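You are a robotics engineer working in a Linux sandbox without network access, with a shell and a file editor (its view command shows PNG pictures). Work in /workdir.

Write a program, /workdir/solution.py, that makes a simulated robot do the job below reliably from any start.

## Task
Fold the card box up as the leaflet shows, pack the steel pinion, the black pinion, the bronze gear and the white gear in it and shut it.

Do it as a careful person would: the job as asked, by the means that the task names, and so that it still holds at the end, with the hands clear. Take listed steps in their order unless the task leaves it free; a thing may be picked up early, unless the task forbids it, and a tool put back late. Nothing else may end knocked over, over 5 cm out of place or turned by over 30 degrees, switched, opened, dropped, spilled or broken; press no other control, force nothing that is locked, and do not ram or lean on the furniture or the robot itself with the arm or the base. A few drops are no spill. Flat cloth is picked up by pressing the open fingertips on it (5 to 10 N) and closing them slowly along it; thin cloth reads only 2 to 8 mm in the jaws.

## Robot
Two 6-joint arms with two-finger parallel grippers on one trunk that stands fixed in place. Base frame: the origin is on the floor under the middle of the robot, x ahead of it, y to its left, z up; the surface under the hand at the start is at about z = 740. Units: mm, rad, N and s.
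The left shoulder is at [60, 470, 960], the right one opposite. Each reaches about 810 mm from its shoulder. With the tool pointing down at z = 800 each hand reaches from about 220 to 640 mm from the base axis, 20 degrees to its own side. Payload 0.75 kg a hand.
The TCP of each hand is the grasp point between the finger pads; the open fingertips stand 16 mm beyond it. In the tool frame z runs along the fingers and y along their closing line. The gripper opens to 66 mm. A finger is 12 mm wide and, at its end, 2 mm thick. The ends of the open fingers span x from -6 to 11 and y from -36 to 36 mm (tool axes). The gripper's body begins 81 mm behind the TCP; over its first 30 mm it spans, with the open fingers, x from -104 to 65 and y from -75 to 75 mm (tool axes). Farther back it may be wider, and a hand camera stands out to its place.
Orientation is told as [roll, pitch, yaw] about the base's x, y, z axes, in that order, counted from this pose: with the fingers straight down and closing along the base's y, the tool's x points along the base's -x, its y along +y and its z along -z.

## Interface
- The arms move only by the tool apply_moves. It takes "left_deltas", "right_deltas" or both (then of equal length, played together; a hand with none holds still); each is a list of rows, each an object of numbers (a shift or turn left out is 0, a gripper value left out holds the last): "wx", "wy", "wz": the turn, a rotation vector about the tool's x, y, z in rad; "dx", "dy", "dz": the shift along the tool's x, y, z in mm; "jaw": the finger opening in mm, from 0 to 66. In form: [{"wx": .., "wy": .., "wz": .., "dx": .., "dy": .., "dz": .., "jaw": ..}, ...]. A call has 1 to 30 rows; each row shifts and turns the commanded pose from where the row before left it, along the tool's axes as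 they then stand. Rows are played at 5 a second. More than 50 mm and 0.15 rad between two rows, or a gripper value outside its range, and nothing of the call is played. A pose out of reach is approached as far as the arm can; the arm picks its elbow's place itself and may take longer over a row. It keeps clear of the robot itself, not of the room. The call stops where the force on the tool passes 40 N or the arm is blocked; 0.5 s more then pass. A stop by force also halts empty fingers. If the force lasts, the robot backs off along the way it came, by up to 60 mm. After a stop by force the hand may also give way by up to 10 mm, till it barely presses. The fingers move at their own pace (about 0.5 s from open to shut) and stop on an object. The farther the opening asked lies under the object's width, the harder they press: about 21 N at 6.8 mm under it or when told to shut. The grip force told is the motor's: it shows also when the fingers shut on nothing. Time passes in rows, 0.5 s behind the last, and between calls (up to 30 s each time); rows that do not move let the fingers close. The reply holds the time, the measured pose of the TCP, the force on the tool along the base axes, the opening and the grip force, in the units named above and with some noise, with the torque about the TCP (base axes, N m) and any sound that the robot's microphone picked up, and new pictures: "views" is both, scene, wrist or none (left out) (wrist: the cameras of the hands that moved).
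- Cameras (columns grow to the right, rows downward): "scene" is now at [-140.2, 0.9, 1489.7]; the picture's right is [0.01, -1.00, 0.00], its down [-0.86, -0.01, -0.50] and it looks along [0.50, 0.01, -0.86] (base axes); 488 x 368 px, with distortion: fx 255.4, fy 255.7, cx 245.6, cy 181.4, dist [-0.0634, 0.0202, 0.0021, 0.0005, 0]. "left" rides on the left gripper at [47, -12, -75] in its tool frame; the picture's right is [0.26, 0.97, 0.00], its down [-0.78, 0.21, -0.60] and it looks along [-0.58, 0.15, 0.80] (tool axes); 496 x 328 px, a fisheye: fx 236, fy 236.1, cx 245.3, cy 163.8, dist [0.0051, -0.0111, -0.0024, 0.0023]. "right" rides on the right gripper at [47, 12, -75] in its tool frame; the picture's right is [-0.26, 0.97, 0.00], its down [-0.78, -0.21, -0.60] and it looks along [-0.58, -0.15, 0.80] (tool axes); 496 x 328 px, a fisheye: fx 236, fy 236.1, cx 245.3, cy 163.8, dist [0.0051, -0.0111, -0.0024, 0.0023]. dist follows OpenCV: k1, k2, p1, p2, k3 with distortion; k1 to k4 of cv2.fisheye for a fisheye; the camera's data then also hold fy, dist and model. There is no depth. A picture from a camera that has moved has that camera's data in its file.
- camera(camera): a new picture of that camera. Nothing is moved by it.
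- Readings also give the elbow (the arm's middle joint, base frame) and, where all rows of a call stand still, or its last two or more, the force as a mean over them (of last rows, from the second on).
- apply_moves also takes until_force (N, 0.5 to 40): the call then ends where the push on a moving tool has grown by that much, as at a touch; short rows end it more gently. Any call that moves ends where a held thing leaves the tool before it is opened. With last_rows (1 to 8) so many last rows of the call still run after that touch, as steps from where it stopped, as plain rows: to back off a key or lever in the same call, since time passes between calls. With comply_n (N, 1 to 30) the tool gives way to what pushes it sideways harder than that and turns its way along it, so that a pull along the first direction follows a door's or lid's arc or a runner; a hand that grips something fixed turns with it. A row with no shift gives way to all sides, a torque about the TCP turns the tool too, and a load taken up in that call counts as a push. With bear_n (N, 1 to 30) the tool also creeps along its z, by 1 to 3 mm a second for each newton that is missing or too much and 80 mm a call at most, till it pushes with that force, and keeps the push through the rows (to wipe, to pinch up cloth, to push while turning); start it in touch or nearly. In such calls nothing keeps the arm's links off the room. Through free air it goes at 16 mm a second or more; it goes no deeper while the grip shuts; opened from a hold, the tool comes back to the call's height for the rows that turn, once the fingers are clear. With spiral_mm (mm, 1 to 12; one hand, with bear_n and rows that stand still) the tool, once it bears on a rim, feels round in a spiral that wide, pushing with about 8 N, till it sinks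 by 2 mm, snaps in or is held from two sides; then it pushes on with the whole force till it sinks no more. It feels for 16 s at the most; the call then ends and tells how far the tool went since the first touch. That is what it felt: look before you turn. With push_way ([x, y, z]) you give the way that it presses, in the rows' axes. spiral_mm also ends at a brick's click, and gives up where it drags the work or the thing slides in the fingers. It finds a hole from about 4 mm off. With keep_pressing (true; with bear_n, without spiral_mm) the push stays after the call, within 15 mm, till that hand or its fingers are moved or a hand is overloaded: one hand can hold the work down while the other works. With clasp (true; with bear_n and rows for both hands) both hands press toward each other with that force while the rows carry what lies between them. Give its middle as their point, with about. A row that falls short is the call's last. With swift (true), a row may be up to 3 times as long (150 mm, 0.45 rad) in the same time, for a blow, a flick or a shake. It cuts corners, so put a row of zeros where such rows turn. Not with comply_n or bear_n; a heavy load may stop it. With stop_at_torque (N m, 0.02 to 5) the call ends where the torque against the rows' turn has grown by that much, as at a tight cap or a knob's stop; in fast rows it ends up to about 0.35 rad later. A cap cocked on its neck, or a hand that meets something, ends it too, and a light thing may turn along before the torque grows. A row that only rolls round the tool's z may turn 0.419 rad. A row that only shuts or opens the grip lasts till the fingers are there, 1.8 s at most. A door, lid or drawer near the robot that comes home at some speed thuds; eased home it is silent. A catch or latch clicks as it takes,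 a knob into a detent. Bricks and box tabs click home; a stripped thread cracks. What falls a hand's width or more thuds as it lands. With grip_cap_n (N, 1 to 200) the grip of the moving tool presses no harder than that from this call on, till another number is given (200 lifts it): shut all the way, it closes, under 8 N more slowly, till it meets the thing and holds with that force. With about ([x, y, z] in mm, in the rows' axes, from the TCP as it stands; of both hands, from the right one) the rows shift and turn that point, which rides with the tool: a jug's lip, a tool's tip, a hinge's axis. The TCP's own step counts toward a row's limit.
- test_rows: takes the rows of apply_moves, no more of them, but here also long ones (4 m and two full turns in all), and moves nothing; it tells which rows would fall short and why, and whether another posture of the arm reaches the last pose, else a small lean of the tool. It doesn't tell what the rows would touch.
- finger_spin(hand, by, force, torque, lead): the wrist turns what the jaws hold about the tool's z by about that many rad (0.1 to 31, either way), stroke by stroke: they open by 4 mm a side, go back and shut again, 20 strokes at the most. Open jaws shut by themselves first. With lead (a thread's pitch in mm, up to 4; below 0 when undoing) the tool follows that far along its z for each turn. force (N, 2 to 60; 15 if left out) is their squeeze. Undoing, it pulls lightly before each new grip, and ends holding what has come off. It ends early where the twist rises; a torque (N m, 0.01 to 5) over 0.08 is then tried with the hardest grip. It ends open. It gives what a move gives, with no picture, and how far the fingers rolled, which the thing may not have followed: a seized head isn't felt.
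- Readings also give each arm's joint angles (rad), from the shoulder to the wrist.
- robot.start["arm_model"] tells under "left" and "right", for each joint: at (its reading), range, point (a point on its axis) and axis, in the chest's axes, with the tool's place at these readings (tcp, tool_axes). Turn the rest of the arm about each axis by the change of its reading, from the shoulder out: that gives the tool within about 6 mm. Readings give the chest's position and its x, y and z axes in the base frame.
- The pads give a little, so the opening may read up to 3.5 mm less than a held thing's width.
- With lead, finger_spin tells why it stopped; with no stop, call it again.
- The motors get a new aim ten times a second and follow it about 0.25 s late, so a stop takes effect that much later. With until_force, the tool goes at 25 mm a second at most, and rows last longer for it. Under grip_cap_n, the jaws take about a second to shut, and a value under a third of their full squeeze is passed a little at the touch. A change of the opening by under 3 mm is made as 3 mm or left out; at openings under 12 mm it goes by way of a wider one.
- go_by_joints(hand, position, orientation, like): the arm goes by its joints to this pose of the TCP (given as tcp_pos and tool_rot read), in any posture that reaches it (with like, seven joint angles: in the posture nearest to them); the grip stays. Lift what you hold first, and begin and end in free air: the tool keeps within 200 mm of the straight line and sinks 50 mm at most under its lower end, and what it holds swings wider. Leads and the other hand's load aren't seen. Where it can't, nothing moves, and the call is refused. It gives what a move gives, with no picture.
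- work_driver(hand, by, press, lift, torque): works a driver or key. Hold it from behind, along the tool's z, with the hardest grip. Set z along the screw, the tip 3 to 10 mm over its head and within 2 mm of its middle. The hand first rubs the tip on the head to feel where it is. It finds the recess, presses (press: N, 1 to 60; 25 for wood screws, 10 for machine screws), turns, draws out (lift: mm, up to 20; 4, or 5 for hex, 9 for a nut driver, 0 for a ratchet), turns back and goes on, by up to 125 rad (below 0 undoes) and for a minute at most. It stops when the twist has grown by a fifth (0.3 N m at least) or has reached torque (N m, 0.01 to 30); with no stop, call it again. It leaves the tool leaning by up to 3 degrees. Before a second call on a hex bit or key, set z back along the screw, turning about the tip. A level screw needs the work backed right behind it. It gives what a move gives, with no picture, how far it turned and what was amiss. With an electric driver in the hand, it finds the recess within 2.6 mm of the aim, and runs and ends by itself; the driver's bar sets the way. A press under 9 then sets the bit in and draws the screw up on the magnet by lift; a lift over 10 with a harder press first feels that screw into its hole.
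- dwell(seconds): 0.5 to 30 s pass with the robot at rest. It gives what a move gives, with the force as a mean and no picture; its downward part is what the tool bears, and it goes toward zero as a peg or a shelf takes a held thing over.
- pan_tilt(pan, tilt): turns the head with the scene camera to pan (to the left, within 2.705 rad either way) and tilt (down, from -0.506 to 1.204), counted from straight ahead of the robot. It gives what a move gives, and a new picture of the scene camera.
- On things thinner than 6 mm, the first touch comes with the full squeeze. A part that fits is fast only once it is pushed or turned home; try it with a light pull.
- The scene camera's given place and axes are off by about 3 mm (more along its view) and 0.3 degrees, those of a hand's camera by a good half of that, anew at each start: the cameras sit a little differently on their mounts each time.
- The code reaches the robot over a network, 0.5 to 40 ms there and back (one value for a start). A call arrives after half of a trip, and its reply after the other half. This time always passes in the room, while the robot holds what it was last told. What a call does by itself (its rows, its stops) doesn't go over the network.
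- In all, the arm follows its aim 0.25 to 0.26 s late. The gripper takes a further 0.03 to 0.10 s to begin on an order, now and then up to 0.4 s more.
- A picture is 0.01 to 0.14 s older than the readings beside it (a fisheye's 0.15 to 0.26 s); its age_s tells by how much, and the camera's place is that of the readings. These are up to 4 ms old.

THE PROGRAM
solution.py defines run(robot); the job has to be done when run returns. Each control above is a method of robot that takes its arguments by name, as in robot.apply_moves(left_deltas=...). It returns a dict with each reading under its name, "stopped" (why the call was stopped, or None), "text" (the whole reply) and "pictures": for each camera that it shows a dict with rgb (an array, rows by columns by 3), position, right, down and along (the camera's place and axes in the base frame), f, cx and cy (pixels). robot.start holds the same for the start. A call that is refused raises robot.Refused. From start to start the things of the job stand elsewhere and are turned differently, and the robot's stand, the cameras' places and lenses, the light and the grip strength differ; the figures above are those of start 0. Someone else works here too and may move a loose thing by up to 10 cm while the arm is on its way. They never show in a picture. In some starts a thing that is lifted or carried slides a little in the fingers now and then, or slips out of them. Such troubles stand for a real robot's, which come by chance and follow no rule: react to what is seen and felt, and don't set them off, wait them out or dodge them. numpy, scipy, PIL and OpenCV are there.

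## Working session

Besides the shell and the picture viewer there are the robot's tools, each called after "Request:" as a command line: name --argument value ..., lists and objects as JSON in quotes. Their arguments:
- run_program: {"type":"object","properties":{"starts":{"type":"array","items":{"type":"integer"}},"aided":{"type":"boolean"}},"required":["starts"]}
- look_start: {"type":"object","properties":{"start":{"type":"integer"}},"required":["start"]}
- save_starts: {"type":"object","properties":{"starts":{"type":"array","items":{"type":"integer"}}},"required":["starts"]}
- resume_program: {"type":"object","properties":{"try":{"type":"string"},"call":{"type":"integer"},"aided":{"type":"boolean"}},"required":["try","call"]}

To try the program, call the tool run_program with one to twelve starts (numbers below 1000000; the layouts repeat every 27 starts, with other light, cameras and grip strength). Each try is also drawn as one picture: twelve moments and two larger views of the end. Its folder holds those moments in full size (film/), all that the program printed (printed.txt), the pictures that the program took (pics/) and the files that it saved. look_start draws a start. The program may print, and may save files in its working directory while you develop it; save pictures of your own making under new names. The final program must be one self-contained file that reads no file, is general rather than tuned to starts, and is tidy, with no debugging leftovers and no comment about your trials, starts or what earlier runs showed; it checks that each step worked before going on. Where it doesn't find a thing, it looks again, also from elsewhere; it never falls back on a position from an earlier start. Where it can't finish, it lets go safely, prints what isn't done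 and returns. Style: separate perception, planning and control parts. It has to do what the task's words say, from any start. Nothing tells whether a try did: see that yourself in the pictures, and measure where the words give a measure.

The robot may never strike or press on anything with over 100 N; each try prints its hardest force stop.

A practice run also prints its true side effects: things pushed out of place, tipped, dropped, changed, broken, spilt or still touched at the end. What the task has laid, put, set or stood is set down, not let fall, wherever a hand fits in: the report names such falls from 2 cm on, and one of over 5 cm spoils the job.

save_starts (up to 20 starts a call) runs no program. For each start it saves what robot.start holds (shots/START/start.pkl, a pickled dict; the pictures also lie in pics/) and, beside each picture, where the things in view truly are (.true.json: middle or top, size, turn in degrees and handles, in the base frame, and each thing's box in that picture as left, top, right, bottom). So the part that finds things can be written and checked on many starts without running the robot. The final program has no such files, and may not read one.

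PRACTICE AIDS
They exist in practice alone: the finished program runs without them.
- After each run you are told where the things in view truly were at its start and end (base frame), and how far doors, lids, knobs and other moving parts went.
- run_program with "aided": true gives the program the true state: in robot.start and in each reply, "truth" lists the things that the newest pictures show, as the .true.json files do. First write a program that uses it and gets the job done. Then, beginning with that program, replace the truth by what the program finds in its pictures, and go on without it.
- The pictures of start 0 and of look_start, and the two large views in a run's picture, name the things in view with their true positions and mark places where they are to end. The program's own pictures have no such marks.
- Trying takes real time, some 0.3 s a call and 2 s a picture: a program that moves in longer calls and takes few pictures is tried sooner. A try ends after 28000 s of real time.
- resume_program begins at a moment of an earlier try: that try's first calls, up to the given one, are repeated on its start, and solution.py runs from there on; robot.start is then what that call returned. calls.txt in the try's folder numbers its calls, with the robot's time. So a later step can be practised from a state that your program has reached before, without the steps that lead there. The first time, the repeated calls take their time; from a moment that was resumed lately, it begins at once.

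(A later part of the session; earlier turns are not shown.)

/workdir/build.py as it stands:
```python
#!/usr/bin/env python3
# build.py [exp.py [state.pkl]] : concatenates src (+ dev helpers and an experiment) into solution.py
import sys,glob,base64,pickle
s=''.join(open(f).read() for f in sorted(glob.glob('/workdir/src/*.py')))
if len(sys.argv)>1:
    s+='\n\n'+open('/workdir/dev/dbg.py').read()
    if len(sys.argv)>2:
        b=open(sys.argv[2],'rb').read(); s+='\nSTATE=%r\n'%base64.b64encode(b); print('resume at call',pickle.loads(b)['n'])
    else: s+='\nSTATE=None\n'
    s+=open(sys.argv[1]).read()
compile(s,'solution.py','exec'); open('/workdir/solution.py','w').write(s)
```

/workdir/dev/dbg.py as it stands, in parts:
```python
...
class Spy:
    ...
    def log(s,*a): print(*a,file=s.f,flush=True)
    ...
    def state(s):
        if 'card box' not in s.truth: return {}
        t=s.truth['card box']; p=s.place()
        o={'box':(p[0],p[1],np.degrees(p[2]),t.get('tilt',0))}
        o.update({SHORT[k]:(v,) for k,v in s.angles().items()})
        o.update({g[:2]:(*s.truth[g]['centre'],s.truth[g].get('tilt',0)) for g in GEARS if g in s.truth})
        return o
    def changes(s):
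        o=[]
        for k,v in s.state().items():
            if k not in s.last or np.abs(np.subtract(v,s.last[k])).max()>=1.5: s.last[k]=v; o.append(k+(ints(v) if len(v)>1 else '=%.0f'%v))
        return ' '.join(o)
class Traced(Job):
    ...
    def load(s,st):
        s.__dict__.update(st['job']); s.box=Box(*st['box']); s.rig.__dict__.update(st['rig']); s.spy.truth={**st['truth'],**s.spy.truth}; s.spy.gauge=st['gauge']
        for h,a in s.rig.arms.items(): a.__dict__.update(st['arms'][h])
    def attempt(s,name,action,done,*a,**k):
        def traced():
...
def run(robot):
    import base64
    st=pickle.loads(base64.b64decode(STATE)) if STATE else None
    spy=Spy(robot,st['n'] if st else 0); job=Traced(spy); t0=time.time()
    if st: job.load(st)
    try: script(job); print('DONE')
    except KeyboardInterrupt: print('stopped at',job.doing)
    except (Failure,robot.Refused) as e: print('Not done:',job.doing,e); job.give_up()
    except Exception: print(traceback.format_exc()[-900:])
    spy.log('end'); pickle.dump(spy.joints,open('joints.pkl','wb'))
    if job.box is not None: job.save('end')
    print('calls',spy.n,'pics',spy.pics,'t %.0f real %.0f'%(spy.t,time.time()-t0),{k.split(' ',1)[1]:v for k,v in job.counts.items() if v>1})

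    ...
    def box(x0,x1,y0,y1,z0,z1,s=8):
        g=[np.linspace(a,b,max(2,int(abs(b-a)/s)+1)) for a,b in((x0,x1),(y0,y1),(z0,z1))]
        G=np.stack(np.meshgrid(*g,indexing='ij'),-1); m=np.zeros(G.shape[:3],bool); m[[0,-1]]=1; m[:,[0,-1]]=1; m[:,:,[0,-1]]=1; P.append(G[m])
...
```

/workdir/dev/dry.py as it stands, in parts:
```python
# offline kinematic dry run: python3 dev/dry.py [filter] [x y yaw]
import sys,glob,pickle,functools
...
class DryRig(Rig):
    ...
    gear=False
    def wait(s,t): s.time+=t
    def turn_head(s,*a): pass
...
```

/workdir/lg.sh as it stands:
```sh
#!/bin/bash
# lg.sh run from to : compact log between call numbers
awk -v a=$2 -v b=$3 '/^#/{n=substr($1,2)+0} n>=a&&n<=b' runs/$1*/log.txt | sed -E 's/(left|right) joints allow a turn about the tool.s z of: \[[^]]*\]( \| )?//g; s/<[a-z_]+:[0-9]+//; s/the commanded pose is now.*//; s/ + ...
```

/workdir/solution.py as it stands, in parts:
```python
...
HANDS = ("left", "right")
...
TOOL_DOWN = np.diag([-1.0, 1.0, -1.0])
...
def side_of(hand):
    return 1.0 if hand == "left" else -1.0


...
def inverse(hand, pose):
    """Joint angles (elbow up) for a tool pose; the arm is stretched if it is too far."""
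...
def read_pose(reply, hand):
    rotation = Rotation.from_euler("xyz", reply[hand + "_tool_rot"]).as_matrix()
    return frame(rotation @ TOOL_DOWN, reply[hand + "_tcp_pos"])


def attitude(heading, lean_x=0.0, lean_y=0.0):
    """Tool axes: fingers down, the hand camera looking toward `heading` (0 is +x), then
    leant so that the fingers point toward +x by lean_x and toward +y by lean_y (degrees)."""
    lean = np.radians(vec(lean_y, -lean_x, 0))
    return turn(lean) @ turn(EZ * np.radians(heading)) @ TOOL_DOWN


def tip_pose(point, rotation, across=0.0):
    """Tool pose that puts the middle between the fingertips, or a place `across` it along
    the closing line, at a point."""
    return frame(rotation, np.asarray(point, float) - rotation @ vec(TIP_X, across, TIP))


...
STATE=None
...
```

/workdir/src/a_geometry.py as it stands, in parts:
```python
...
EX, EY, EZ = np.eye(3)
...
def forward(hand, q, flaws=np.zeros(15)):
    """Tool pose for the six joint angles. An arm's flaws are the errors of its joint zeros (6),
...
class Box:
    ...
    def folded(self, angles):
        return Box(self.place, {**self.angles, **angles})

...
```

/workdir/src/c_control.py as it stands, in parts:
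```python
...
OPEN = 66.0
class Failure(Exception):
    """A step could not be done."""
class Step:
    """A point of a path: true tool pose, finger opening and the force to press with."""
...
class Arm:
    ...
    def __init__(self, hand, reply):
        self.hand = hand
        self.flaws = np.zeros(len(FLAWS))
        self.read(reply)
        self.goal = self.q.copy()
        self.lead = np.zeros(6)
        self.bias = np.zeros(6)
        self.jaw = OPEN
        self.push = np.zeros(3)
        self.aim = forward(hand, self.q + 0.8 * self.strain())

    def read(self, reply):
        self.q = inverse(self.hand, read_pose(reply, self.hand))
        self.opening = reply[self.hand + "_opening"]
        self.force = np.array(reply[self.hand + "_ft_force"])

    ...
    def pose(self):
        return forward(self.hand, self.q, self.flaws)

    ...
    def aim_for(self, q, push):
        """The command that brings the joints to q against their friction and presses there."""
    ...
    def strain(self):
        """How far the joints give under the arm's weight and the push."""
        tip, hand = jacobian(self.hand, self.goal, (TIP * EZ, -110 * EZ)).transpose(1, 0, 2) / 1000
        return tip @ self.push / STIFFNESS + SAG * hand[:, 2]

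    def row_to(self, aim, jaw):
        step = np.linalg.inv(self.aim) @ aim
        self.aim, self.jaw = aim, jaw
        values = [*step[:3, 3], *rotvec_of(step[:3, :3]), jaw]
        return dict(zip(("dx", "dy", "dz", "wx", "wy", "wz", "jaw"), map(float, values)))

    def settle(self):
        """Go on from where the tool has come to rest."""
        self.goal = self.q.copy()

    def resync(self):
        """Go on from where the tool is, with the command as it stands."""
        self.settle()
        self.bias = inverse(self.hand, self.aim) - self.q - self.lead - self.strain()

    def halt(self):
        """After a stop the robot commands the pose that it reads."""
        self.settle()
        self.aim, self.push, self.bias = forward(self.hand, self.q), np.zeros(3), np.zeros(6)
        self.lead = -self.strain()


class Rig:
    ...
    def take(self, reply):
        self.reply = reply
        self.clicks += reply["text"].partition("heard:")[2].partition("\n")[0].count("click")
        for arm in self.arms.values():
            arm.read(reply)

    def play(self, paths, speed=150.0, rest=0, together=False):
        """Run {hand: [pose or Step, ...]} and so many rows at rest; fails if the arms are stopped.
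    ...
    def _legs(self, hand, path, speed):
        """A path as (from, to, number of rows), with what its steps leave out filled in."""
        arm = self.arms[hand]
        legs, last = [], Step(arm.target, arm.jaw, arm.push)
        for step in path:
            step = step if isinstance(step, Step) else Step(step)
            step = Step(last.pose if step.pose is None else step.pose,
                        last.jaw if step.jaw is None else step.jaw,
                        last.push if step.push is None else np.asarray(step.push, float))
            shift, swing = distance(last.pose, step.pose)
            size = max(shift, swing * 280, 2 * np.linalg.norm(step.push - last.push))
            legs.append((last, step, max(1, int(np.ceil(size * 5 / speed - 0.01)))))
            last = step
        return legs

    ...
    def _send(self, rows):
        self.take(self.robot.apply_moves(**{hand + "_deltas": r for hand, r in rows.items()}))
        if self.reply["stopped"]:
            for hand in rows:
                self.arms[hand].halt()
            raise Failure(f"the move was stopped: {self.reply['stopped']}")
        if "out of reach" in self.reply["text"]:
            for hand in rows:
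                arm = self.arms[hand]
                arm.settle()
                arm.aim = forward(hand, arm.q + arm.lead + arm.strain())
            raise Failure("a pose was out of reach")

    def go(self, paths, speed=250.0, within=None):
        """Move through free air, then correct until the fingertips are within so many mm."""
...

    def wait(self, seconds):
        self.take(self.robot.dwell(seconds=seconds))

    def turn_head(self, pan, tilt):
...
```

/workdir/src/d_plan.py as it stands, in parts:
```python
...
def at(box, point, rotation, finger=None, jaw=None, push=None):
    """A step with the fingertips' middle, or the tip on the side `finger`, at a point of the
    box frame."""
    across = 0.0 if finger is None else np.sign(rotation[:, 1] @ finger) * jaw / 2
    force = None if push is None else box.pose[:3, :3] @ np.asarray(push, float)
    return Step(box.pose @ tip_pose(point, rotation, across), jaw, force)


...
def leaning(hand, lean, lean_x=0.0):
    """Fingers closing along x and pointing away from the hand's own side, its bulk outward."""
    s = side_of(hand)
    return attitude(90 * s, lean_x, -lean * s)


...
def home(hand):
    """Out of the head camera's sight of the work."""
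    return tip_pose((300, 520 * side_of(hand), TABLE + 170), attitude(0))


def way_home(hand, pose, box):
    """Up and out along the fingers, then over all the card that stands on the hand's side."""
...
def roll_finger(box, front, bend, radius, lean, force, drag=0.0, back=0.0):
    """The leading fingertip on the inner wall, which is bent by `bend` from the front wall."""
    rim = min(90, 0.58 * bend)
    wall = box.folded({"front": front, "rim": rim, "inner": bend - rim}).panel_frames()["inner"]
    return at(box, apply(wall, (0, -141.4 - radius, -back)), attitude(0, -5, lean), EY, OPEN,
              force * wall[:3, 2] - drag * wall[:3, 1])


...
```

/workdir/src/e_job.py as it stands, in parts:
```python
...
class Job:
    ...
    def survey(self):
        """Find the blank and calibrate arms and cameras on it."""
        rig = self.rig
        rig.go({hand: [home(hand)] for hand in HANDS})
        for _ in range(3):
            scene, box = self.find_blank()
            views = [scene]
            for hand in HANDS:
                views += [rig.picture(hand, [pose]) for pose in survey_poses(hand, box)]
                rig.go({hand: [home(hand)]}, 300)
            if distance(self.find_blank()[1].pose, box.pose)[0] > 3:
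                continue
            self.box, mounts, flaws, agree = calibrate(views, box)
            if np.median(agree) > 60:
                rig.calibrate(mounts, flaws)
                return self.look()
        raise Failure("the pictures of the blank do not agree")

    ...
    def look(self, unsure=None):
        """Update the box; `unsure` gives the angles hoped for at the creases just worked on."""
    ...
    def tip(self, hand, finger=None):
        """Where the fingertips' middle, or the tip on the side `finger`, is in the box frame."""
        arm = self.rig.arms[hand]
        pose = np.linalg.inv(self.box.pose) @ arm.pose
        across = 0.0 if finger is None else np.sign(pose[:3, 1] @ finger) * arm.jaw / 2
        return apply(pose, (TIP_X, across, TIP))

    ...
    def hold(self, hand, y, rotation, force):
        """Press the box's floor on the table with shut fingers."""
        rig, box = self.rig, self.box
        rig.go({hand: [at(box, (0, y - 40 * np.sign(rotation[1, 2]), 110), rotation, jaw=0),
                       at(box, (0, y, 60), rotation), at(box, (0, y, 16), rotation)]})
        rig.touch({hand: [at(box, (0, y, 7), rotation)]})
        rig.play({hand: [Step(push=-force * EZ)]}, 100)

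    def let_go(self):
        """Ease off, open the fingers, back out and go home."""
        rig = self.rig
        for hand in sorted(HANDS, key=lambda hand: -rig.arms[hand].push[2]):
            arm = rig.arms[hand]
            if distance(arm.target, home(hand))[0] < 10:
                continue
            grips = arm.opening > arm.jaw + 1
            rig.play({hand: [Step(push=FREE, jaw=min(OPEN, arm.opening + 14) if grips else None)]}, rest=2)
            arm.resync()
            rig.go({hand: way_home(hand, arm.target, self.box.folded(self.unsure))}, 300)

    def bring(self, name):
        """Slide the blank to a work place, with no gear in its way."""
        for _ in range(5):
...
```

```bash
cd /workdir && ./lg.sh 058_start5 165 262 | grep -v "pry:1226\|pic" | cut -c1-160
```

```text
#166 inspect:1039  L(-92,471,172) e(-2,-2,2) F(8,1,1) j66
   LOOK (409,50,2.3) err(0.3,-0.6,0.0) Fl=1 nS=85 nW=1 nB=-12 nF=-11
== 166 t309 folding the far side up
#167 drag:1103  L(-2,201,17) e(-3,2,1) F(3,-1,4) j0 R(0,-138,17) e(0,-2,1) F(4,1,3) j0
#168 drag:1104  L(-3,201,4) e(-4,2,-2) F(-1,2,11) j0 R(-1,-138,5) e(-1,-2,-1) F(-3,-4,10) j0
#169 drag:1112  L(-7,195,4) e(3,1,1) F(-7,11,12) j0 R(-10,-146,5) e(-2,-2,-1) F(10,8,-3) j0 box(356,-75,0,0)
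#170 drag:1113  L(-7,193,35) e(2,-1,2) F(3,-3,-6) j0 R(-7,-144,37) e(1,1,1) F(2,1,-6) j0
#171 let_go:1080  L(-8,193,35) e(2,-1,2) F(3,-2,-6) j0
#172 let_go:1082  L(-60,592,173) e(-1,0,3) F(8,1,0) j66
#173 let_go:1080  R(-7,-144,39) e(1,1,3) F(4,2,-6) j0
#174 let_go:1082  R(-61,-447,172) e(1,0,2) F(10,-2,1) j66
   LOOK (360,-72,-0.3) err(0.2,0.2,-0.5) nS=86 nW=1 nB=-11 nF=-11
#176 fold_side:1254  R(58,-130,98) e(-1,0,-2) F(-11,-6,-0) j66
#177 hold:1067  L(-1,19,14) e(-1,3,-2) F(-4,7,4) j0
#178 hold:1069  L(-1,19,6) e(-1,3,-1) F(2,-1,9) j0
#179 hold:1070  L(-1,19,5) e(0,0,-0) F(-4,6,10) j0
#180 set_down:1202  R(105,-11,20) e(-5,-4,-4) F(-15,-10,4) j66
#181 set_down:1202  R(114,-5,27) e(4,3,3) F(-15,-12,2) j66
#182 set_down:1202  R(112,-6,26) e(2,2,2) F(15,11,-5) j66
#183 set_down:1202  R(107,-9,21) e(-3,-1,-3) F(18,12,-4) j66
#184 set_down:1202  R(110,-6,24) e(1,1,0) F(2,1,-5) j66
#185 set_down:1203  R(111,-10,11) e(1,-2,-3) F(6,3,12) j65
#186 pry:1221  L(2,19,6) e(-2,-1,-0) F(-13,9,10) j0 box(362,-76,0,0)
#187 pry:1224  L(3,19,5) e(0,0,-0) F(-14,4,22) j0 R(104,-9,11) e(0,-1,0) F(28,7,11) j66
#194 pry:1232 dwell L(2,19,5) e(0,0,-0) F(-12,3,26) j0 R(101,-10,29) e(-1,-2,2) F(22,3,-4) j66 fS=20
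#195 pry:1236  L(2,19,5) e(-1,1,-0) F(4,-7,15) j0 R(109,-8,33) e(0,1,3) F(-16,-11,2) j66 fS=7
#196 set_down:1202  R(104,-27,27) e(-2,1,-0) F(-4,-1,2) j66
#197 set_down:1202  R(107,-27,29) e(1,0,1) F(-15,-9,3) j66
#198 set_down:1203  R(106,-30,12) e(0,-3,-6) F(5,2,3) j66
#199 fold_side:1262  L(2,19,5) e(0,0,-0) F(-10,3,23) j0 R(94,-30,36) e(-1,-3,-3) F(23,5,-3) j66 fS=35
#200 fold_side:1266  L(2,19,5) e(0,0,-0) F(-2,3,24) j0 R(36,-29,33) e(1,1,2) F(14,3,16) j26 fS=145 fB=-20 fF=-20
#201 fold_side:1267 dwell L(2,19,5) e(-1,0,-0) F(-1,2,26) j0 R(31,-29,23) e(-5,1,-8) F(12,3,10) j27 box(360,-75,-1,0) fS=160 fB=-75 fF=-75
#202 fold_side:1269  R(70,-27,96) e(-2,0,-1) F(-2,-2,-6) j50 fS=95 fB=-41 fF=-41
#203 let_go:1080  R(70,-27,97) e(-2,1,0) F(-2,-1,-6) j50
#204 let_go:1082  R(-57,-448,171) e(0,0,1) F(10,-2,-2) j66
#205 let_go:1080  L(6,13,12) e(2,-6,7) F(-6,6,-2) j0
#206 let_go:1082  L(-71,590,171) e(1,-3,1) F(8,1,1) j66
#208 inspect:1038  R(-63,-38,187) e(5,0,-1) F(-10,-11,-3) j66
#210 inspect:1039  R(-57,-448,170) e(1,0,-0) F(9,-2,1) j66
   LOOK (364,-73,-0.8) err(0.4,0.2,-0.1) Fl=1 fS=94 fB=-20[+21] fF=71[+112] nS=84 nW=1 nB=-11 nF=-11
== 210 t407 folding the front ears in
#211 drag:1103  L(-1,202,17) e(-3,2,1) F(3,-2,3) j0 R(-2,-135,21) e(-2,1,5) F(4,1,4) j0
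#212 drag:1104  L(-2,202,4) e(-3,2,-2) F(-3,2,8) j0 R(-4,-136,5) e(-4,-1,-1) F(-1,-1,10) j0
#213 drag:1112  L(-3,204,4) e(0,1,-1) F(10,-9,-2) j0 R(-3,-135,5) e(0,-1,0) F(-9,-9,10) j0 box(371,-49,0,0)
#214 drag:1113  L(-4,203,34) e(-1,-1,0) F(-2,1,-6) j0 R(-2,-134,35) e(2,1,0) F(-3,-1,-6) j0
#215 let_go:1080  L(-4,203,36) e(-1,-1,2) F(0,1,-8) j0
#216 let_go:1082  L(-76,568,175) e(0,2,5) F(10,2,-0) j66
#217 let_go:1080  R(0,-133,38) e(3,2,3) F(1,1,-6) j0
#218 let_go:1082  R(-78,-471,171) e(0,2,1) F(10,-1,-0) j66
   LOOK (374,-46,-0.4) err(-0.6,0.1,-0.6) fS=93 fB=-41 fF=-41 nS=86 nB=-10 nF=-11
#220 hold:1067  L(-5,40,10) e(-5,2,-6) F(-6,8,4) j0
#221 hold:1069  L(-5,39,5) e(-5,1,-2) F(-4,4,13) j0
#222 hold:1070  L(-5,39,5) e(0,0,-0) F(6,-6,22) j0
#223 fold_ears:1299  R(-31,-140,98) e(0,0,-2) F(-7,-8,-1) j66
#224 fold_ears:1300  R(-96,-121,28) e(-2,1,-3) F(1,3,5) j43
#225 fold_ears:1300  R(-94,-122,33) e(0,0,2) F(4,8,-6) j43
#226 twist:1278  R(-83,-124,35) e(4,-1,4) F(9,9,-1) j3 box(367,-50,-2,0) nS=81 nF=4
#227 twist:1282  R(-55,-41,33) e(-1,-1,-0) F(-6,-17,8) j3 nS=93 nF=148
#228 twist:1283 dwell L(-4,39,5) e(-2,0,-0) F(2,1,26) j0 R(-55,-41,33) e(-1,0,-0) F(-6,-14,8) j3
#229 twist:1284  R(-35,-79,34) e(-2,0,-1) F(6,10,-5) j2 nS=90 nF=90
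#230 twist:1286  R(-34,-81,34) e(-1,-1,-1) F(4,7,-6) j26 nS=87 nF=87
#231 fold_ears:1302  R(-37,-78,94) e(1,2,-1) F(-1,-2,-6) j26
#232 fold_ears:1299  R(34,-136,100) e(-3,2,-0) F(-9,-8,-0) j26
#233 fold_ears:1300  R(123,-106,53) e(8,2,20) F(-3,-4,19) j44 fS=83 fF=-39
#234 fold_ears:1300  R(123,-107,53) e(8,2,20) F(0,-5,35) j43
#235 fold_ears:1300  R(123,-106,53) e(9,3,19) F(0,0,2) j44  stopped in row 2 (right hand): the force on the tool passed its limit at 42 N (the readings are from
!!  the move was stopped: stopped in row 2 (right hand): the force on the tool passed its limit at 42 N (the readings are from after the stop);
#236 let_go:1080  R(123,-106,53) e(0,0,0) F(0,0,1) j44
#237 let_go:1082  R(-53,-471,175) e(3,4,5) F(9,-2,-0) j66
#238 let_go:1080  L(12,21,48) e(14,-19,43) F(0,-1,-5) j0
#239 let_go:1082  L(-95,557,170) e(-7,-8,0) F(9,2,2) j66
#241 inspect:1038  R(-66,-40,198) e(2,-1,11) F(-10,-13,-4) j66
#243 inspect:1039  R(-58,-475,174) e(-1,-1,4) F(9,-2,2) j66
   LOOK (371,-47,-1.9) err(0.5,0.3,-0.2) Fl=1 fS=82 fB=-41 fF=85[+123] nS=85 nW=1 nB=-11 nF=85
== 243 t487 folding the front ears in
#244 hold:1067  L(12,25,58) e(11,-13,42) F(-7,9,2) j0
#245 hold:1069  L(11,25,43) e(11,-13,36) F(-3,4,3) j0
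#246 hold:1070  L(10,25,42) e(-1,0,-1) F(4,-6,-0) j0
#247 fold_ears:1299  R(27,-140,106) e(-3,0,6) F(-9,-6,-1) j66
#248 fold_ears:1300  R(118,-112,41) e(5,1,13) F(4,3,2) j44
#249 fold_ears:1300  R(113,-114,26) e(0,0,-2) F(-14,-10,3) j44
#250 twist:1278  R(92,-121,27) e(-1,1,-0) F(-8,-6,5) j2 box(430,-21,-20,0) fB=-38 fF=-8
#251 twist:1282  R(40,-82,45) e(-1,7,11) F(-12,-11,1) j2 box(420,-13,-31,5) fS=85 fF=85
#252 twist:1282  R(44,-59,46) e(4,6,12) F(-14,-11,2) j2 box(423,-17,-31,5) Bk=2 fF=117
#253 twist:1283 dwell L(-38,-30,41) e(-4,0,-2) F(0,0,0) j0 R(44,-59,46) e(6,7,13) F(-8,-7,2) j2
#254 twist:1284  R(46,-100,42) e(0,1,8) F(7,7,-5) j2 box(416,-21,-31,4) fF=60
#255 twist:1286  R(46,-100,43) e(1,0,8) F(10,9,-4) j26 box(413,-22,-29,0) Bk=-0
#256 fold_ears:1302  R(47,-99,102) e(-2,-1,8) F(-2,-1,-7) j26
#257 let_go:1080  R(47,-99,104) e(-1,-1,10) F(1,2,-5) j26
#258 let_go:1082  R(142,-495,177) e(0,-1,7) F(10,-2,-0) j66
#259 let_go:1080  L(-13,-28,91) e(15,-9,48) F(1,-1,-5) j0
#260 let_go:1082  L(-364,406,169) e(-2,-10,-1) F(9,1,0) j66
#262 inspect:1038  R(-73,-84,197) e(-2,0,9) F(-12,-15,-4) j66
```

```bash
cd /workdir && for s in 11 20; do echo "--- $s"; n=$(grep -m1 "rolling the inner" runs/058_start$s/log.txt | cut -d' ' -f2); ./lg.sh 058_start$s $((n-1)) $((n+75)) | grep -v "pic\|inspect" | cut -c1-150 | head -$([ $s = 11 ] && echo 75 || echo 32); done
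```

```text
--- 11
#327 let_go:1082  L(-79,485,173) e(1,-2,3) F(11,1,1) j66
   LOOK (375,33,-0.5) err(0.8,-0.3,0.1) Fr=47 Rim=13[+11?] In=8[-10] Fl=1 fS=86 fB=87 fF=87 nS=86 nB=87 nF=86
== 328 t667 rolling the inner wall over
#329 hold:1067  L(-1,23,15) e(-2,3,-1) F(-3,5,4) j0
#330 hold:1069  L(-2,24,6) e(-2,2,-1) F(-2,4,11) j0 box(375,27,-1,0)
#331 hold:1070  L(-2,23,6) e(0,0,-0) F(5,-4,22) j0
#332 roll_front:1335  R(-2,-188,42) e(-2,-2,-1) F(-9,-6,3) j66
#333 roll_front:1336  R(-1,-78,6) e(-1,-1,-5) F(-10,-10,5) j66 Fr=88 Rim=97 In=49 fS=90 nS=90 fF=90 nF=90
#334 roll_front:1346  L(-2,24,5) e(0,0,-0) F(0,-6,24) j0 R(4,-91,10) e(3,-9,1) F(-12,-10,2) j66 In=63
#335 roll_front:1346  L(-2,24,5) e(0,0,-0) F(0,-12,23) j0 R(4,-93,14) e(4,-7,2) F(-11,1,-1) j66
#336 roll_front:1346  L(-2,24,5) e(-1,1,-0) F(3,-16,22) j0 R(5,-101,16) e(4,-11,3) F(-12,3,2) j66 Rim=74 In=97
#337 roll_front:1346  L(-2,24,5) e(-1,1,-0) F(2,-17,24) j0 R(6,-108,16) e(5,-12,3) F(12,34,-5) j66 Rim=71 In=109
#338 roll_front:1346  L(-2,24,6) e(-1,0,-0) F(2,-1,3) j0 R(6,-107,17) e(4,-7,4) F(-9,-11,-0) j66 Rim=75 In=105 stopped in row 2 (right hand): the forc
!!  the move was stopped: stopped in row 2 (right hand): the force on the tool passed its limit at 40 N (the readings are from after the stop);
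#339 let_go:1080  L(-2,25,6) e(0,0,0) F(2,-2,2) j0
#340 let_go:1082  L(-79,488,172) e(0,-1,2) F(11,0,0) j66 Rim=77 In=102
#341 let_go:1080  R(6,-106,17) e(1,0,1) F(-6,-5,1) j66
#342 let_go:1082  R(-64,-546,173) e(2,3,3) F(10,-2,-1) j66 box(373,24,-1,0)
   LOOK (373,24,-1.2) err(0.3,-3.5,-0.5) Fr=90 Rim=69[-8?] In=95[-7?] Fl=3 fS=89 fB=86 fF=85[-4?] nS=85[-4?] nW=1 nB=86 nF=85[-4?]
== 343 t700 pressing the tabs home
#344 seat_tabs:1354  R(4,-75,75) e(3,3,9) F(-5,-6,3) j20
#345 seat_tabs:1354  R(2,-77,66) e(1,0,0) F(4,4,4) j20
#346 seat_tabs:1355  R(1,-78,57) e(0,0,-3) F(-1,-3,4) j20 Rim=80 In=99 fB=87
#347 seat_tabs:1357  R(1,-78,57) e(0,0,-1) F(5,4,13) j20 Fr=90 Rim=85 In=94 heard: click, click
#348 seat_tabs:1357  R(1,-77,56) e(0,1,-1) F(-1,-2,17) j20 Rim=91 In=88
#349 seat_tabs:1357  R(1,-77,56) e(0,1,-2) F(7,9,22) j20 Rim=94 In=85
#350 seat_tabs:1357  R(1,-77,56) e(0,1,-2) F(-3,-4,24) j20
#351 let_go:1080  R(1,-77,58) e(0,1,1) F(5,8,-5) j20
#352 let_go:1082  R(-64,-547,174) e(2,2,4) F(0,2,-8) j66
   LOOK (373,23,-1.3) err(0.3,-4.9,-0.6) Fr=91 Rim=88[-7?] In=100[+15?] Fl=2 fS=89 fB=86 fF=86[-3?] nS=86[-4?] nW=1 nB=86 nF=86[-3?]
== 353 t719 raising the back wall
#354 raise_back:1365  R(4,-71,44) e(3,6,14) F(3,3,4) j40
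#355 raise_back:1365  R(0,-78,30) e(-1,0,0) F(3,4,4) j40
#356 raise_back:1366  R(0,-79,29) e(-1,0,-1) F(4,6,8) j8
#357 raise_back:1378  R(0,-79,29) e(0,0,-1) F(11,15,-4) j8 box(361,11,-1,0)
#358 raise_back:1379  L(2,321,34) e(1,-2,5) F(-2,0,4) j66
#359 raise_back:1379  L(2,322,29) e(1,-1,0) F(-9,2,6) j66
#360 raise_back:1380  R(0,-82,32) e(0,0,2) F(12,13,-7) j8 box(361,9,0,9) Lid=-2
#361 raise_back:1381  L(1,278,28) e(1,-1,-0) F(-9,2,6) j66
#362 raise_back:1382  R(0,-78,29) e(0,-1,-1) F(-10,-13,8) j8 box(361,9,-1,0) Lid=4
#363 raise_back:1384  L(-1,11,222) e(1,2,9) F(-12,13,-3) j28 Lid=19 Fl=2
#364 raise_back:1385 dwell R(0,-79,29) e(1,-1,-1) F(-5,-7,9) j8
#365 raise_back:1386  L(0,175,206) e(1,-2,8) F(12,-6,-1) j51 Lid=8
#366 raise_back:1387  L(-2,177,276) e(0,1,7) F(0,-2,-6) j51
#367 let_go:1080  L(-2,177,277) e(-1,1,9) F(0,-1,-7) j51
#368 let_go:1082  L(-63,505,171) e(0,0,1) F(1,1,5) j66 Bk=39
#369 let_go:1080  R(1,-77,33) e(3,1,3) F(0,-2,-7) j22
#370 let_go:1082  R(-54,-532,173) e(2,3,3) F(10,0,-2) j66 Lid=6
   LOOK (362,9,-0.9) err(0.1,-4.5,-0.2) Fr=91 Rim=84[-9?] In=96[+10?] Bk=35[-4] Lid=10[+3] Fl=-5[-7] fS=88 fW=-1 fB=87 fF=87[-3?] nS=86[-4?] nB=86 nF=
== 371 t762 folding the near wing
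#372 hold:1067  R(1,11,25) e(1,1,9) F(-7,-10,4) j0
#373 hold:1069  R(0,10,11) e(-1,1,4) F(2,1,5) j0
#374 hold:1070  R(-3,7,5) e(-3,-4,-6) F(6,7,15) j0
#375 fold_wing:1394  L(-107,204,122) e(1,0,5) F(-7,6,4) j50
#376 fold_wing:1394  L(-107,203,117) e(1,-1,0) F(-5,6,5) j50
#377 twist:1278  L(-107,203,117) e(1,-1,-0) F(-8,7,4) j2
#378 twist:1282  L(-53,186,135) e(-2,-1,5) F(-13,6,0) j2 box(358,11,-2,0) Lid=4 Fl=-22 nW=142
#379 twist:1282  L(-52,188,133) e(-2,-1,5) F(-13,6,1) j2 Fl=-34 nW=148
#380 twist:1283 dwell L(-51,188,134) e(0,-1,5) F(-9,4,1) j2 R(-3,6,5) e(-5,-3,-6) F(3,3,16) j0 Lid=1
#381 twist:1284  L(-78,179,144) e(2,2,4) F(13,-7,-5) j2 Fl=-17 nW=86
#382 twist:1286  L(-79,176,147) e(1,-1,7) F(8,-6,-3) j26
#383 fold_wing:1396  L(-82,246,216) e(0,-1,5) F(0,-1,-8) j26
#384 let_go:1080  L(-82,247,217) e(0,0,5) F(0,-2,-8) j26
#385 let_go:1082  L(-77,503,173) e(0,0,3) F(1,1,6) j66
#386 let_go:1080  R(3,15,20) e(1,5,9) F(-2,0,-6) j0
#387 let_go:1082  R(-41,-534,174) e(2,2,4) F(10,-2,1) j66 Lid=-2
   LOOK (359,12,-2.0) err(-0.3,-3.1,-0.3) Fr=90 Rim=84[-9] In=96[+10] Bk=37 Lid=2[+4] Fl=-15 fS=89 fB=86 fF=85[-5?] nS=88 nW=85 nB=87 nF=85[-5]
== 391 t814 folding the far wing
#392 hold:1067  R(3,11,25) e(3,1,9) F(-6,-7,4) j0
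#393 hold:1069  R(1,9,9) e(0,-2,2) F(2,0,4) j0
#394 hold:1070  R(0,7,5) e(-1,-2,-4) F(1,2,14) j0
#395 fold_wing:1394  L(108,215,112) e(-1,-1,7) F(-12,2,3) j50
#396 fold_wing:1394  L(111,215,106) e(1,-1,1) F(-12,3,3) j50
#397 twist:1278  L(111,215,106) e(1,0,1) F(-10,3,4) j2
#398 twist:1286  L(92,193,134) e(2,2,4) F(17,-4,-6) j26 box(355,12,0,0) fW=35
--- 20
#324 let_go:1082  L(-91,483,169) e(1,-3,-1) F(8,1,-0) j66
   LOOK (376,31,-1.6) err(0.2,0.3,0.4) Fr=48 Rim=8[+6?] In=12[-5] fS=85 fB=87 fF=86 nS=84 nB=87 nF=86
== 325 t654 rolling the inner wall over
#326 hold:1067  L(-3,20,16) e(-3,0,0) F(0,1,4) j0
#327 hold:1069  L(-4,20,5) e(-4,1,-2) F(-1,2,10) j0
#328 hold:1070  L(-4,21,5) e(0,0,-0) F(-1,2,22) j0
#329 roll_front:1335  R(-1,-189,45) e(0,-2,3) F(-8,-5,4) j66
#330 roll_front:1336  R(-4,-82,6) e(-3,-5,-5) F(-9,-10,3) j66 Fr=88 Rim=51 In=98 nS=86 fF=89 nF=89
#331 roll_front:1346  L(-4,21,5) e(0,0,-0) F(-1,-4,23) j0 R(0,-92,8) e(0,-6,-1) F(-13,-7,0) j66 In=110
#332 roll_front:1346  L(-4,21,5) e(0,0,-0) F(4,-16,22) j0 R(2,-105,8) e(2,-15,-3) F(-14,-7,1) j66 Fr=90 Rim=56 In=120
#333 roll_front:1346  L(-4,21,5) e(0,0,-0) F(7,-23,23) j0 R(4,-109,10) e(4,-14,-3) F(-11,4,-2) j66 Rim=58 fS=88
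#334 roll_front:1346  L(-4,21,5) e(0,0,-0) F(2,-2,3) j0 R(4,-108,10) e(3,-9,-4) F(-6,-5,2) j66  stopped in row 2 (right hand): the force on the tool p
!!  the move was stopped: stopped in row 2 (right hand): the force on the tool passed its limit at 40 N (the readings are from after the stop);
#335 let_go:1080  L(-4,21,5) e(0,0,0) F(2,-3,0) j0
#336 let_go:1082  L(-92,512,174) e(0,-1,4) F(10,2,-1) j66 box(374,2,-2,0) Fr=57 Rim=30 In=68 nS=84 fB=86 nB=75 fF=87 nF=87
#337 let_go:1080  R(5,-81,10) e(0,0,0) F(-3,-3,0) j66
#338 let_go:1082  R(-56,-525,172) e(1,2,2) F(9,-2,-0) j66 box(376,4,-2,0)
   LOOK (376,6,-1.4) err(0.8,0.5,0.6) Fr=45[-12?] Rim=62[+32] In=84[+16?] fS=86 fB=87 fF=86 nS=84 nB=87[+12?] nF=86
== 339 t686 pressing the tabs home
#340 seat_tabs:1354  R(5,-76,77) e(4,2,11) F(-1,-1,4) j20 Fr=52
#341 seat_tabs:1354  R(4,-76,67) e(0,0,1) F(2,2,4) j20 box(374,3,-2,0) Fr=46 Rim=33 In=79
#342 seat_tabs:1355  R(4,-76,60) e(0,0,0) F(1,1,8) j20 Fr=44 Rim=35 In=86 nS=88 nF=89
#343 seat_tabs:1357  R(4,-77,57) e(0,0,-3) F(9,8,15) j20 In=89 fS=91 nS=90
#344 seat_tabs:1357  R(4,-76,57) e(0,0,-3) F(5,5,20) j20 fF=89 nF=92
#345 seat_tabs:1357  R(4,-76,57) e(0,0,-3) F(5,4,23) j20
#346 seat_tabs:1357  R(5,-76,57) e(0,0,-3) F(5,6,30) j20 fF=93 nF=96
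#347 let_go:1080  R(4,-76,59) e(0,0,-1) F(2,5,-4) j20 In=87 nS=88 fF=88 nF=92
#348 let_go:1082  R(-55,-525,173) e(0,2,3) F(1,0,-7) j66 Rim=31 In=68
   LOOK (373,4,-2.1) err(-0.6,-0.1,-0.2) Fr=90[+46?] Rim=84[+53] In=96[+28] fS=88 fB=87 fF=86 nS=84[-4?] nB=87[+12?] nF=86[-6?]
== 349 t704 pressing the tabs home
#350 seat_tabs:1354  R(1,-74,77) e(1,3,11) F(2,3,4) j20 nS=84 nF=87
#351 seat_tabs:1354  R(-1,-77,66) e(-1,1,-0) F(0,0,3) j20 Fr=41
```

```bash
cd /workdir && python3 - <<'EOF'
def sub(path, old, new, n=1):
    s=open(path).read()
    assert s.count(old)==n, (path, old[:60], s.count(old))
    open(path,'w').write(s.replace(old,new))
C='src/c_control.py'; P='src/d_plan.py'; J='src/e_job.py'
sub(C,'''            for hand in rows:
                self.arms[hand].halt()
''','''            for arm in self.arms.values():
                arm.halt()
''')
sub(C,'''    def wait(self, seconds):
        self.take(self.robot.dwell(seconds=seconds))
''','''    def wait(self, seconds, **pushes):
        """Keep still, with the commands in the middle of the joints' friction so that nothing creeps."""
        rows = {}
        for hand, arm in self.arms.items():
            arm.lead, arm.push = np.zeros(6), pushes.get(hand, arm.push)
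            rows[hand] = [arm.row_to(arm.aim_for(arm.goal, arm.push), arm.jaw)]
        self._send(rows)
        self.take(self.robot.dwell(seconds=seconds))

    def anchor(self, hand):
        """In free air, give the arm's command outright; rows only tell how it changes."""
        aim = self.arms[hand].aim
        angles = Rotation.from_matrix(aim[:3, :3] @ TOOL_DOWN.T).as_euler("xyz")
        self.take(self.robot.go_by_joints(hand=hand, position=aim[:3, 3].tolist(), orientation=angles.tolist(),
                                          like=list(self.reply[hand + "_joint angles"])))
''')
# build with several states
open('build.py','w').write('''#!/usr/bin/env python3
# build.py [exp.py [state.pkl ...]] : concatenates src (+ dev helpers and an experiment) into solution.py
import sys,glob,base64,pickle,os
s=''.join(open(f).read() for f in sorted(glob.glob('/workdir/src/*.py')))
if len(sys.argv)>1:
    s+='\\n\\n'+open('/workdir/dev/dbg.py').read()
    s+='\\nSTATE=%r\\n'%[os.path.abspath(f) for f in sys.argv[2:]]
    s+=open(sys.argv[1]).read()
compile(s,'solution.py','exec'); open('/workdir/solution.py','w').write(s)
''')
sub('dev/dbg.py','''    import base64
    st=pickle.loads(base64.b64decode(STATE)) if STATE else None
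''','''    st=min([pickle.load(open(f,'rb')) for f in STATE],key=lambda st:sum(np.abs(st['arms'][h]['q']-inverse(h,read_pose(robot.start,h))).sum() for h in HANDS)) if STATE else None
''')
sub('dev/dbg.py',"        for h,a in s.rig.arms.items(): a.__dict__.update(st['arms'][h])","        for h,a in s.rig.arms.items(): a.__dict__.update(st['arms'][h])\n        s.__dict__.setdefault('packed',[])")
EOF
python3 - <<'EOF'
import pickle
s=pickle.load(open('/workdir/shots/0/start.pkl','rb')); print([k for k in s])
print(s['text'][:1500])
EOF
cat > dev/x1.py <<'EOF'
USE_TRUTH=True
def script(job):
    rig=job.rig; job.look()
    def tour():
        for h in HANDS:
            s=side_of(h)
            for p,r in (((400,150*s,900),attitude(0)),((350,0,880),attitude(90*s,0,-26*s)),((500,300*s,860),attitude(0,12))):
                rig.go({h:[tip_pose(p,r)]},200)
            rig.go({h:[home(h)]},300)
    tour()
    for h in HANDS: rig.anchor(h); job.spy.log(rig.reply['text'][:700].replace('\n',' | '))
    tour()
EOF
./build.py dev/x1.py runs/058_start20/state_339.pkl
```

```text
['stopped', 'text', 't', 'left_tcp_pos', 'left_tool_rot', 'left_ft_force', 'left_torque', 'left_opening', 'left_grip_force', 'left_joint angles', 'left_elbow', 'right_tcp_pos', 'right_tool_rot', 'right_ft_force', 'right_torque', 'right_opening', 'right_grip_force', 'right_joint angles', 'right_elbow', 'chest position', 'chest axes', 'head pan, tilt', 'pictures', 'arm_model']
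t: 0.0
left_tcp_pos: [364.8, 205.2, 1048.9]
left_tool_rot: [0.009, 0.007, 0.0]
left_ft_force: [0.4, -0.6, 1.7]
left_torque: [0.03, 0.07, -0.01]
left_opening: 66.0
left_grip_force: 0.0
left_joint angles: [0.716, 0.157, 0.0, 1.407, 0.0, 1.588, 0.714]
left_elbow: [140.0, 400.1, 1247.1]
right_tcp_pos: [344.3, -80.1, 1009.1]
right_tool_rot: [-0.009, 0.011, 0.003]
right_ft_force: [0.1, 0.8, -0.4]
right_torque: [0.03, 0.02, -0.02]
right_opening: 66.0
right_grip_force: 0.0
right_joint angles: [0.939, 0.454, 0.0, 1.1, 0.005, 1.602, 0.935]
right_elbow: [169.0, -321.2, 1203.0]
chest position: [0.1, 0.0, 960.1]
chest axes: [[1.0, -0.0002, 0.0], [0.0002, 1.0, 0.0], [0.0, 0.0, 1.0]]
head pan, tilt: [0.014, 1.044]
```

Request:
resume_program --try "058_start20" --call 339 --aided true

```text
start 20: the program ran to its end; ended at 733 s after 19 calls; force stops 1, the hardest at 40 N; side effects: none; picture: runs/059_start20/film.png
truly, at the start (base frame, mm): card box middle [339.0, -81.0, 741.0], turned 1.0 degrees; steel pinion middle [497.0, 198.0, 749.0], turned 14.0 degrees; card box inside top [339.0, -79.0, 743.0], turned 1.0 degrees; black pinion middle [498.0, 93.0, 749.0], turned -64.0 degrees; bronze gear middle [505.0, -22.0, 749.0], turned -8.0 degrees; white gear middle [534.0, -116.0, 749.0], turned -58.0 degrees; card box lid flap middle [334.0, 229.0, 741.0], turned to 0.0 degrees (shut 90.0, open 0.0); card box lid middle [336.0, 131.0, 741.0], turned to 0.0 degrees (shut 90.0, open 0.0); card box right lid wing middle [433.0, 136.0, 741.0], turned to 0.0 degrees (shut 90.0, open 0.0); card box left lid wing middle [238.0, 132.0, 741.0], turned to 0.0 degrees (shut 90.0, open 0.0); card box front wall middle [341.0, -189.0, 741.0], turned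 to -0.0 degrees (shut 90.0, open 0.0); card box back wall middle [337.0, 28.0, 741.0], turned to -0.0 degrees (shut 90.0, open 0.0); card box wall top middle [341.0, -219.0, 741.0], turned to -0.0 degrees (shut 90.0, open 0.0); card box right back ear middle [445.0, 29.0, 741.0], turned to 0.0 degrees (shut 90.0, open 0.0); card box left side middle [231.0, -82.0, 741.0], turned to -0.0 degrees (shut 90.0, open 0.0); card box right side middle [447.0, -79.0, 741.0], turned to -0.0 degrees (shut 90.0, open 0.0)
truly, at the end (base frame, mm): card box middle [376.0, 4.0, 741.0], turned -2.0 degrees; steel pinion middle [560.0, 489.0, 749.0], turned 13.0 degrees; card box inside top [376.0, 6.0, 743.0], turned -2.0 degrees; black pinion middle [552.0, 432.0, 749.0], turned -63.0 degrees; bronze gear middle [493.0, -471.0, 749.0], turned -8.0 degrees; white gear middle [559.0, -489.0, 749.0], turned -58.0 degrees; card box lid flap middle [385.0, 314.0, 742.0], turned to 0.1 degrees (shut 90.0, open 0.0); card box left lid wing middle [285.0, 222.0, 742.0], turned to 0.2 degrees (shut 90.0, open 0.0); card box lid middle [382.0, 216.0, 742.0], turned to -0.0 degrees (shut 90.0, open 0.0); card box right lid wing middle [480.0, 216.0, 742.0], turned to 0.2 degrees (shut 90.0, open 0.0); card box wall top middle [373.0, -110.0, 787.0], turned to 30.3 degrees (shut 90.0, open 0.0)
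truly, parts that move: card box lid flap turns from 90 (shut) to 0 (open) degrees: 0 at the start, 0 to 0.1 on the way, 0.1 at the end; card box lid turns from 90 (shut) to 0 (open) degrees: 0 at the start, -0.3 to 0.1 on the way, -0 at the end; card box right lid wing turns from 90 (shut) to 0 (open) degrees: 0 at the start, 0 to 0.2 on the way, 0.2 at the end; card box left lid wing turns from 90 (shut) to 0 (open) degrees: 0 at the start, 0 to 0.3 on the way, 0.2 at the end; card box front wall turns from 90 (shut) to 0 (open) degrees: -0 at the start, -0.1 to 90.6 on the way, 51.8 at the end; card box back wall turns from 90 (shut) to 0 (open) degrees: -0 at the start, -0.1 to 0.3 on the way, 0 at the end; card box wall top turns from 90 (shut) to 0 (open) degrees: -0 at the start, -0.2 to 58.5 on the way, 30.3 at the end; card box right back ear turns from 90 (shut) to 0 (open) degrees: 0 at the start, -72.5 to 148.1 on the way, 86.5 at the end
DONE
calls 358 pics 1 t 733 real 23 {}
```

```bash
cd /workdir; cat runs/059*/log.txt | cut -c1-420
```

```text
#340 look:1058 pic scene box(376,4,-2,0) Fr=57 Rim=30 In=68 Bk=0 Lid=-0 Fl=0 fS=88 nS=84 fW=0 nW=0 fB=86 nB=75 fF=87 nF=87 st(560,489,749,0) bl(552,432,749,0) br(493,-471,749,0) wh(559,-489,749,0) 
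   LOOK (376,-25,-1.1) err(0.5,-30.9,0.9) Fr=86[+29?] Rim=29 In=105[+37?] fS=86 fB=87 fF=86 nS=84 nW=1 nB=87[+12?] nF=86 
#341   L(18,148,171) e(-2,3,11) F(-8,9,-2) j66  
#342   L(-24,-7,152) e(1,0,12) F(7,-8,-1) j66 Fr=52 
#343   L(114,295,127) e(-1,-3,7) F(13,-6,-2) j66  
#344   L(-90,510,172) e(3,-2,2) F(9,1,-1) j66  
#345   R(27,-155,166) e(-2,0,6) F(-10,-9,-2) j66  
#346   R(-23,-6,151) e(3,0,11) F(7,7,0) j66  
#347   R(135,-300,129) e(2,2,9) F(13,6,-2) j66  
#348   R(-53,-527,174) e(4,1,4) F(10,-1,-0) j66  
#349  go_by_joints  
t: 709.6 | left_tcp_pos: [303.6, 523.5, 931.8] | left_tool_rot: [0.054, 0.012, -0.038] | left_ft_force: [6.1, 2.3, -0.6] | left_torque: [-0.03, -0.24, -0.02] | left_opening: 66.1 | left_grip_force: 0.1 | left_joint angles: [-0.171, -0.258, 0.0, 2.292, -0.063, 1.11, -0.183] | left_elbow: [40.9, 467.0, 1265.0] | right_tcp_pos: [308.0, -520.9, 929.9] | right_tool_rot: [0.01, -0.017, -0.049] | right_ft_force: [6.3, -1.1,
#350  go_by_joints  
t: 710.4 | left_tcp_pos: [303.2, 523.4, 931.7] | left_tool_rot: [0.056, 0.014, -0.038] | left_ft_force: [3.8, 1.8, -1.6] | left_torque: [-0.02, -0.33, -0.03] | left_opening: 66.1 | left_grip_force: 0.0 | left_joint angles: [-0.169, -0.258, 0.0, 2.292, -0.065, 1.112, -0.18] | left_elbow: [40.9, 467.0, 1265.0] | right_tcp_pos: [304.0, -522.1, 927.1] | right_tool_rot: [-0.004, -0.004, -0.05] | right_ft_force: [9.1, -2.7
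#351   L(19,145,160) e(-1,0,-0) F(-9,8,-1) j66  
#352   L(-27,-5,138) e(-2,1,-2) F(7,-9,-1) j66  
#353   L(113,298,116) e(-2,0,-4) F(13,-6,-3) j66  
#354   L(-93,511,170) e(0,0,-0) F(10,2,-1) j66  
#355   R(26,-156,159) e(-3,-1,-1) F(-7,-7,0) j66  
#356   R(-26,-9,135) e(0,-3,-5) F(8,8,-0) j66  
#357   R(132,-302,118) e(-1,0,-2) F(13,6,-2) j66  
#358   R(-54,-527,171) e(3,1,1) F(10,-2,-1) j66  
end
== 358 t733 end
```

```bash
cd /workdir && python3 - <<'EOF'
def sub(path, old, new, n=1):
    s=open(path).read()
    assert s.count(old)==n, (path, old[:60], s.count(old))
    open(path,'w').write(s.replace(old,new))
C='src/c_control.py'; P='src/d_plan.py'; J='src/e_job.py'
sub(C,'''        self.read(reply)
        self.goal = self.q.copy()
        self.lead = np.zeros(6)
        self.bias = np.zeros(6)
        self.jaw = OPEN
        self.push = np.zeros(3)
        self.aim = forward(hand, self.q + 0.8 * self.strain())
''','''        self.jaw = OPEN
        self.read(reply)
        self.halt()
''')
sub(C,'''        """After a stop the robot commands the pose that it reads."""
        self.settle()
        self.aim, self.push, self.bias = forward(self.hand, self.q), np.zeros(3), np.zeros(6)
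        self.lead = -self.strain()
''','''        """At the start and after a stop the robot commands about what holds the arm where it is."""
        self.settle()
        self.push, self.lead, self.bias = np.zeros(3), np.zeros(6), np.zeros(6)
        self.aim = forward(self.hand, self.q + 0.8 * self.strain())
        self.anchored = False
''')
sub(C,'''        if self.reply["stopped"]:
            for arm in self.arms.values():
                arm.halt()
            raise Failure(f"the move was stopped: {self.reply['stopped']}")
        if "out of reach" in self.reply["text"]:
            for hand in rows:
                arm = self.arms[hand]
                arm.settle()
                arm.aim = forward(hand, arm.q + arm.lead + arm.strain())
            raise Failure("a pose was out of reach")
''','''        if self.reply["stopped"] or "out of reach" in self.reply["text"]:
            for hand in HANDS if self.reply["stopped"] else rows:
                self.arms[hand].halt()
            raise Failure(self.reply["stopped"] or "a pose was out of reach")
''')
sub(C,'''        aim = self.arms[hand].aim
        angles = Rotation.from_matrix(aim[:3, :3] @ TOOL_DOWN.T).as_euler("xyz")
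        self.take(self.robot.go_by_joints(hand=hand, position=aim[:3, 3].tolist(), orientation=angles.tolist(),
                                          like=list(self.reply[hand + "_joint angles"])))
''','''        arm = self.arms[hand]
        if not arm.anchored:
            angles = Rotation.from_matrix(arm.aim[:3, :3] @ TOOL_DOWN.T).as_euler("xyz")
            self.take(self.robot.go_by_joints(hand=hand, position=arm.aim[:3, 3].tolist(),
                                              orientation=angles.tolist(),
                                              like=list(self.reply[hand + "_joint angles"])))
            arm.anchored = True
''')
sub(J,'''            rig.go({hand: way_home(hand, arm.target, self.box.folded(self.unsure))}, 300)
''','''            rig.go({hand: way_home(hand, arm.target, self.box.folded(self.unsure))}, 300)
        for hand in HANDS:
            rig.anchor(hand)
''')
sub(J,'''        rig.go({hand: [home(hand)] for hand in HANDS})
        for _ in range(3):
''','''        rig.go({hand: [home(hand)] for hand in HANDS})
        for hand in HANDS:
            rig.anchor(hand)
        for _ in range(3):
''')
sub('dev/dry.py',"    def wait(s,t): s.time+=t","    def wait(s,t,**k): s.time+=t\n    def anchor(s,h): pass")
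sub('dev/dbg.py',"for h,a in s.rig.arms.items(): a.__dict__.update(st['arms'][h])","for h,a in s.rig.arms.items(): a.anchored=True; a.__dict__.update(st['arms'][h])")
EOF
cat > dev/x2.py <<'EOF'
USE_TRUTH=True
def script(job):
    rig=job.rig; job.look(); box=job.box
    job.unsure = {"front": 90, "rim": 72, "inner": 105}
    def fingers(*poses): return [roll_finger(box,*p) for p in poses]
    job.hold("left", 20, leaning("left", 26), 27)
    rig.go({"right": fingers((45, 15, 90, 22, 0, 0, 15), (45, 15, 28, 22, 0, 0, 15))}, 200)
    for p in WAY: rig.play({'right':fingers(p)},50)
    rig.arms["right"].resync()
    _, y, z = job.tip("right", EY)
    for drawn, force, lift, dz in PULL:
        finger = at(box, (0, y - drawn, z+dz), attitude(0, -5, max(-3, 8 - drawn)), EY, OPEN, (0, -force, lift))
        brace = box.pose[:3, :3] @ (0, min(force - 8, 15), -27)
        rig.play({"right": [finger], "left": [Step(push=brace)]}, 50, rest=1)
    rig.play({"right": fingers((90, 180, 44, -3, 0), (90, 160, 44, 5, 0), (90, 140, 44, 16, 0)),"left": [Step(push=-20 * EZ)]}, 30, rest=1)
    rig.play({"right": [at(box, point, attitude(0, -5, 20), EY, OPEN) for point in ((0, -30, 70), (0, -50, 120))]})
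    job.let_go(); job.look()
WAY=((52, 23, 28, 22, 0), (70, 28, 28, 22, 3), (88, 32, 28, 24, 5),
            (92, 48, 28, 26, 8), (92, 62, 28, 26, 8), (88, 76, 28, 26, 8), (84, 90, 28, 24, 8),
            (83, 104, 28, 22, 8), (85, 118, 28, 20, 9, 2), (88, 132, 28, 16, 9, 4), (90, 142, 32, 16, 8, 5),
            (90, 144, 38, 16, 6, 5), (90, 144, 49, 10, 5, 5))
PULL=((4,12,2,0),(8,17,4,0),(12,18,4,0),(15,18,2,0),(15,17,-4,-1),(15,17,-8,-2),(15,17,-12,-3))
EOF
./build.py dev/x2.py runs/058_start20/state_325.pkl
```

```text
(no output)
```

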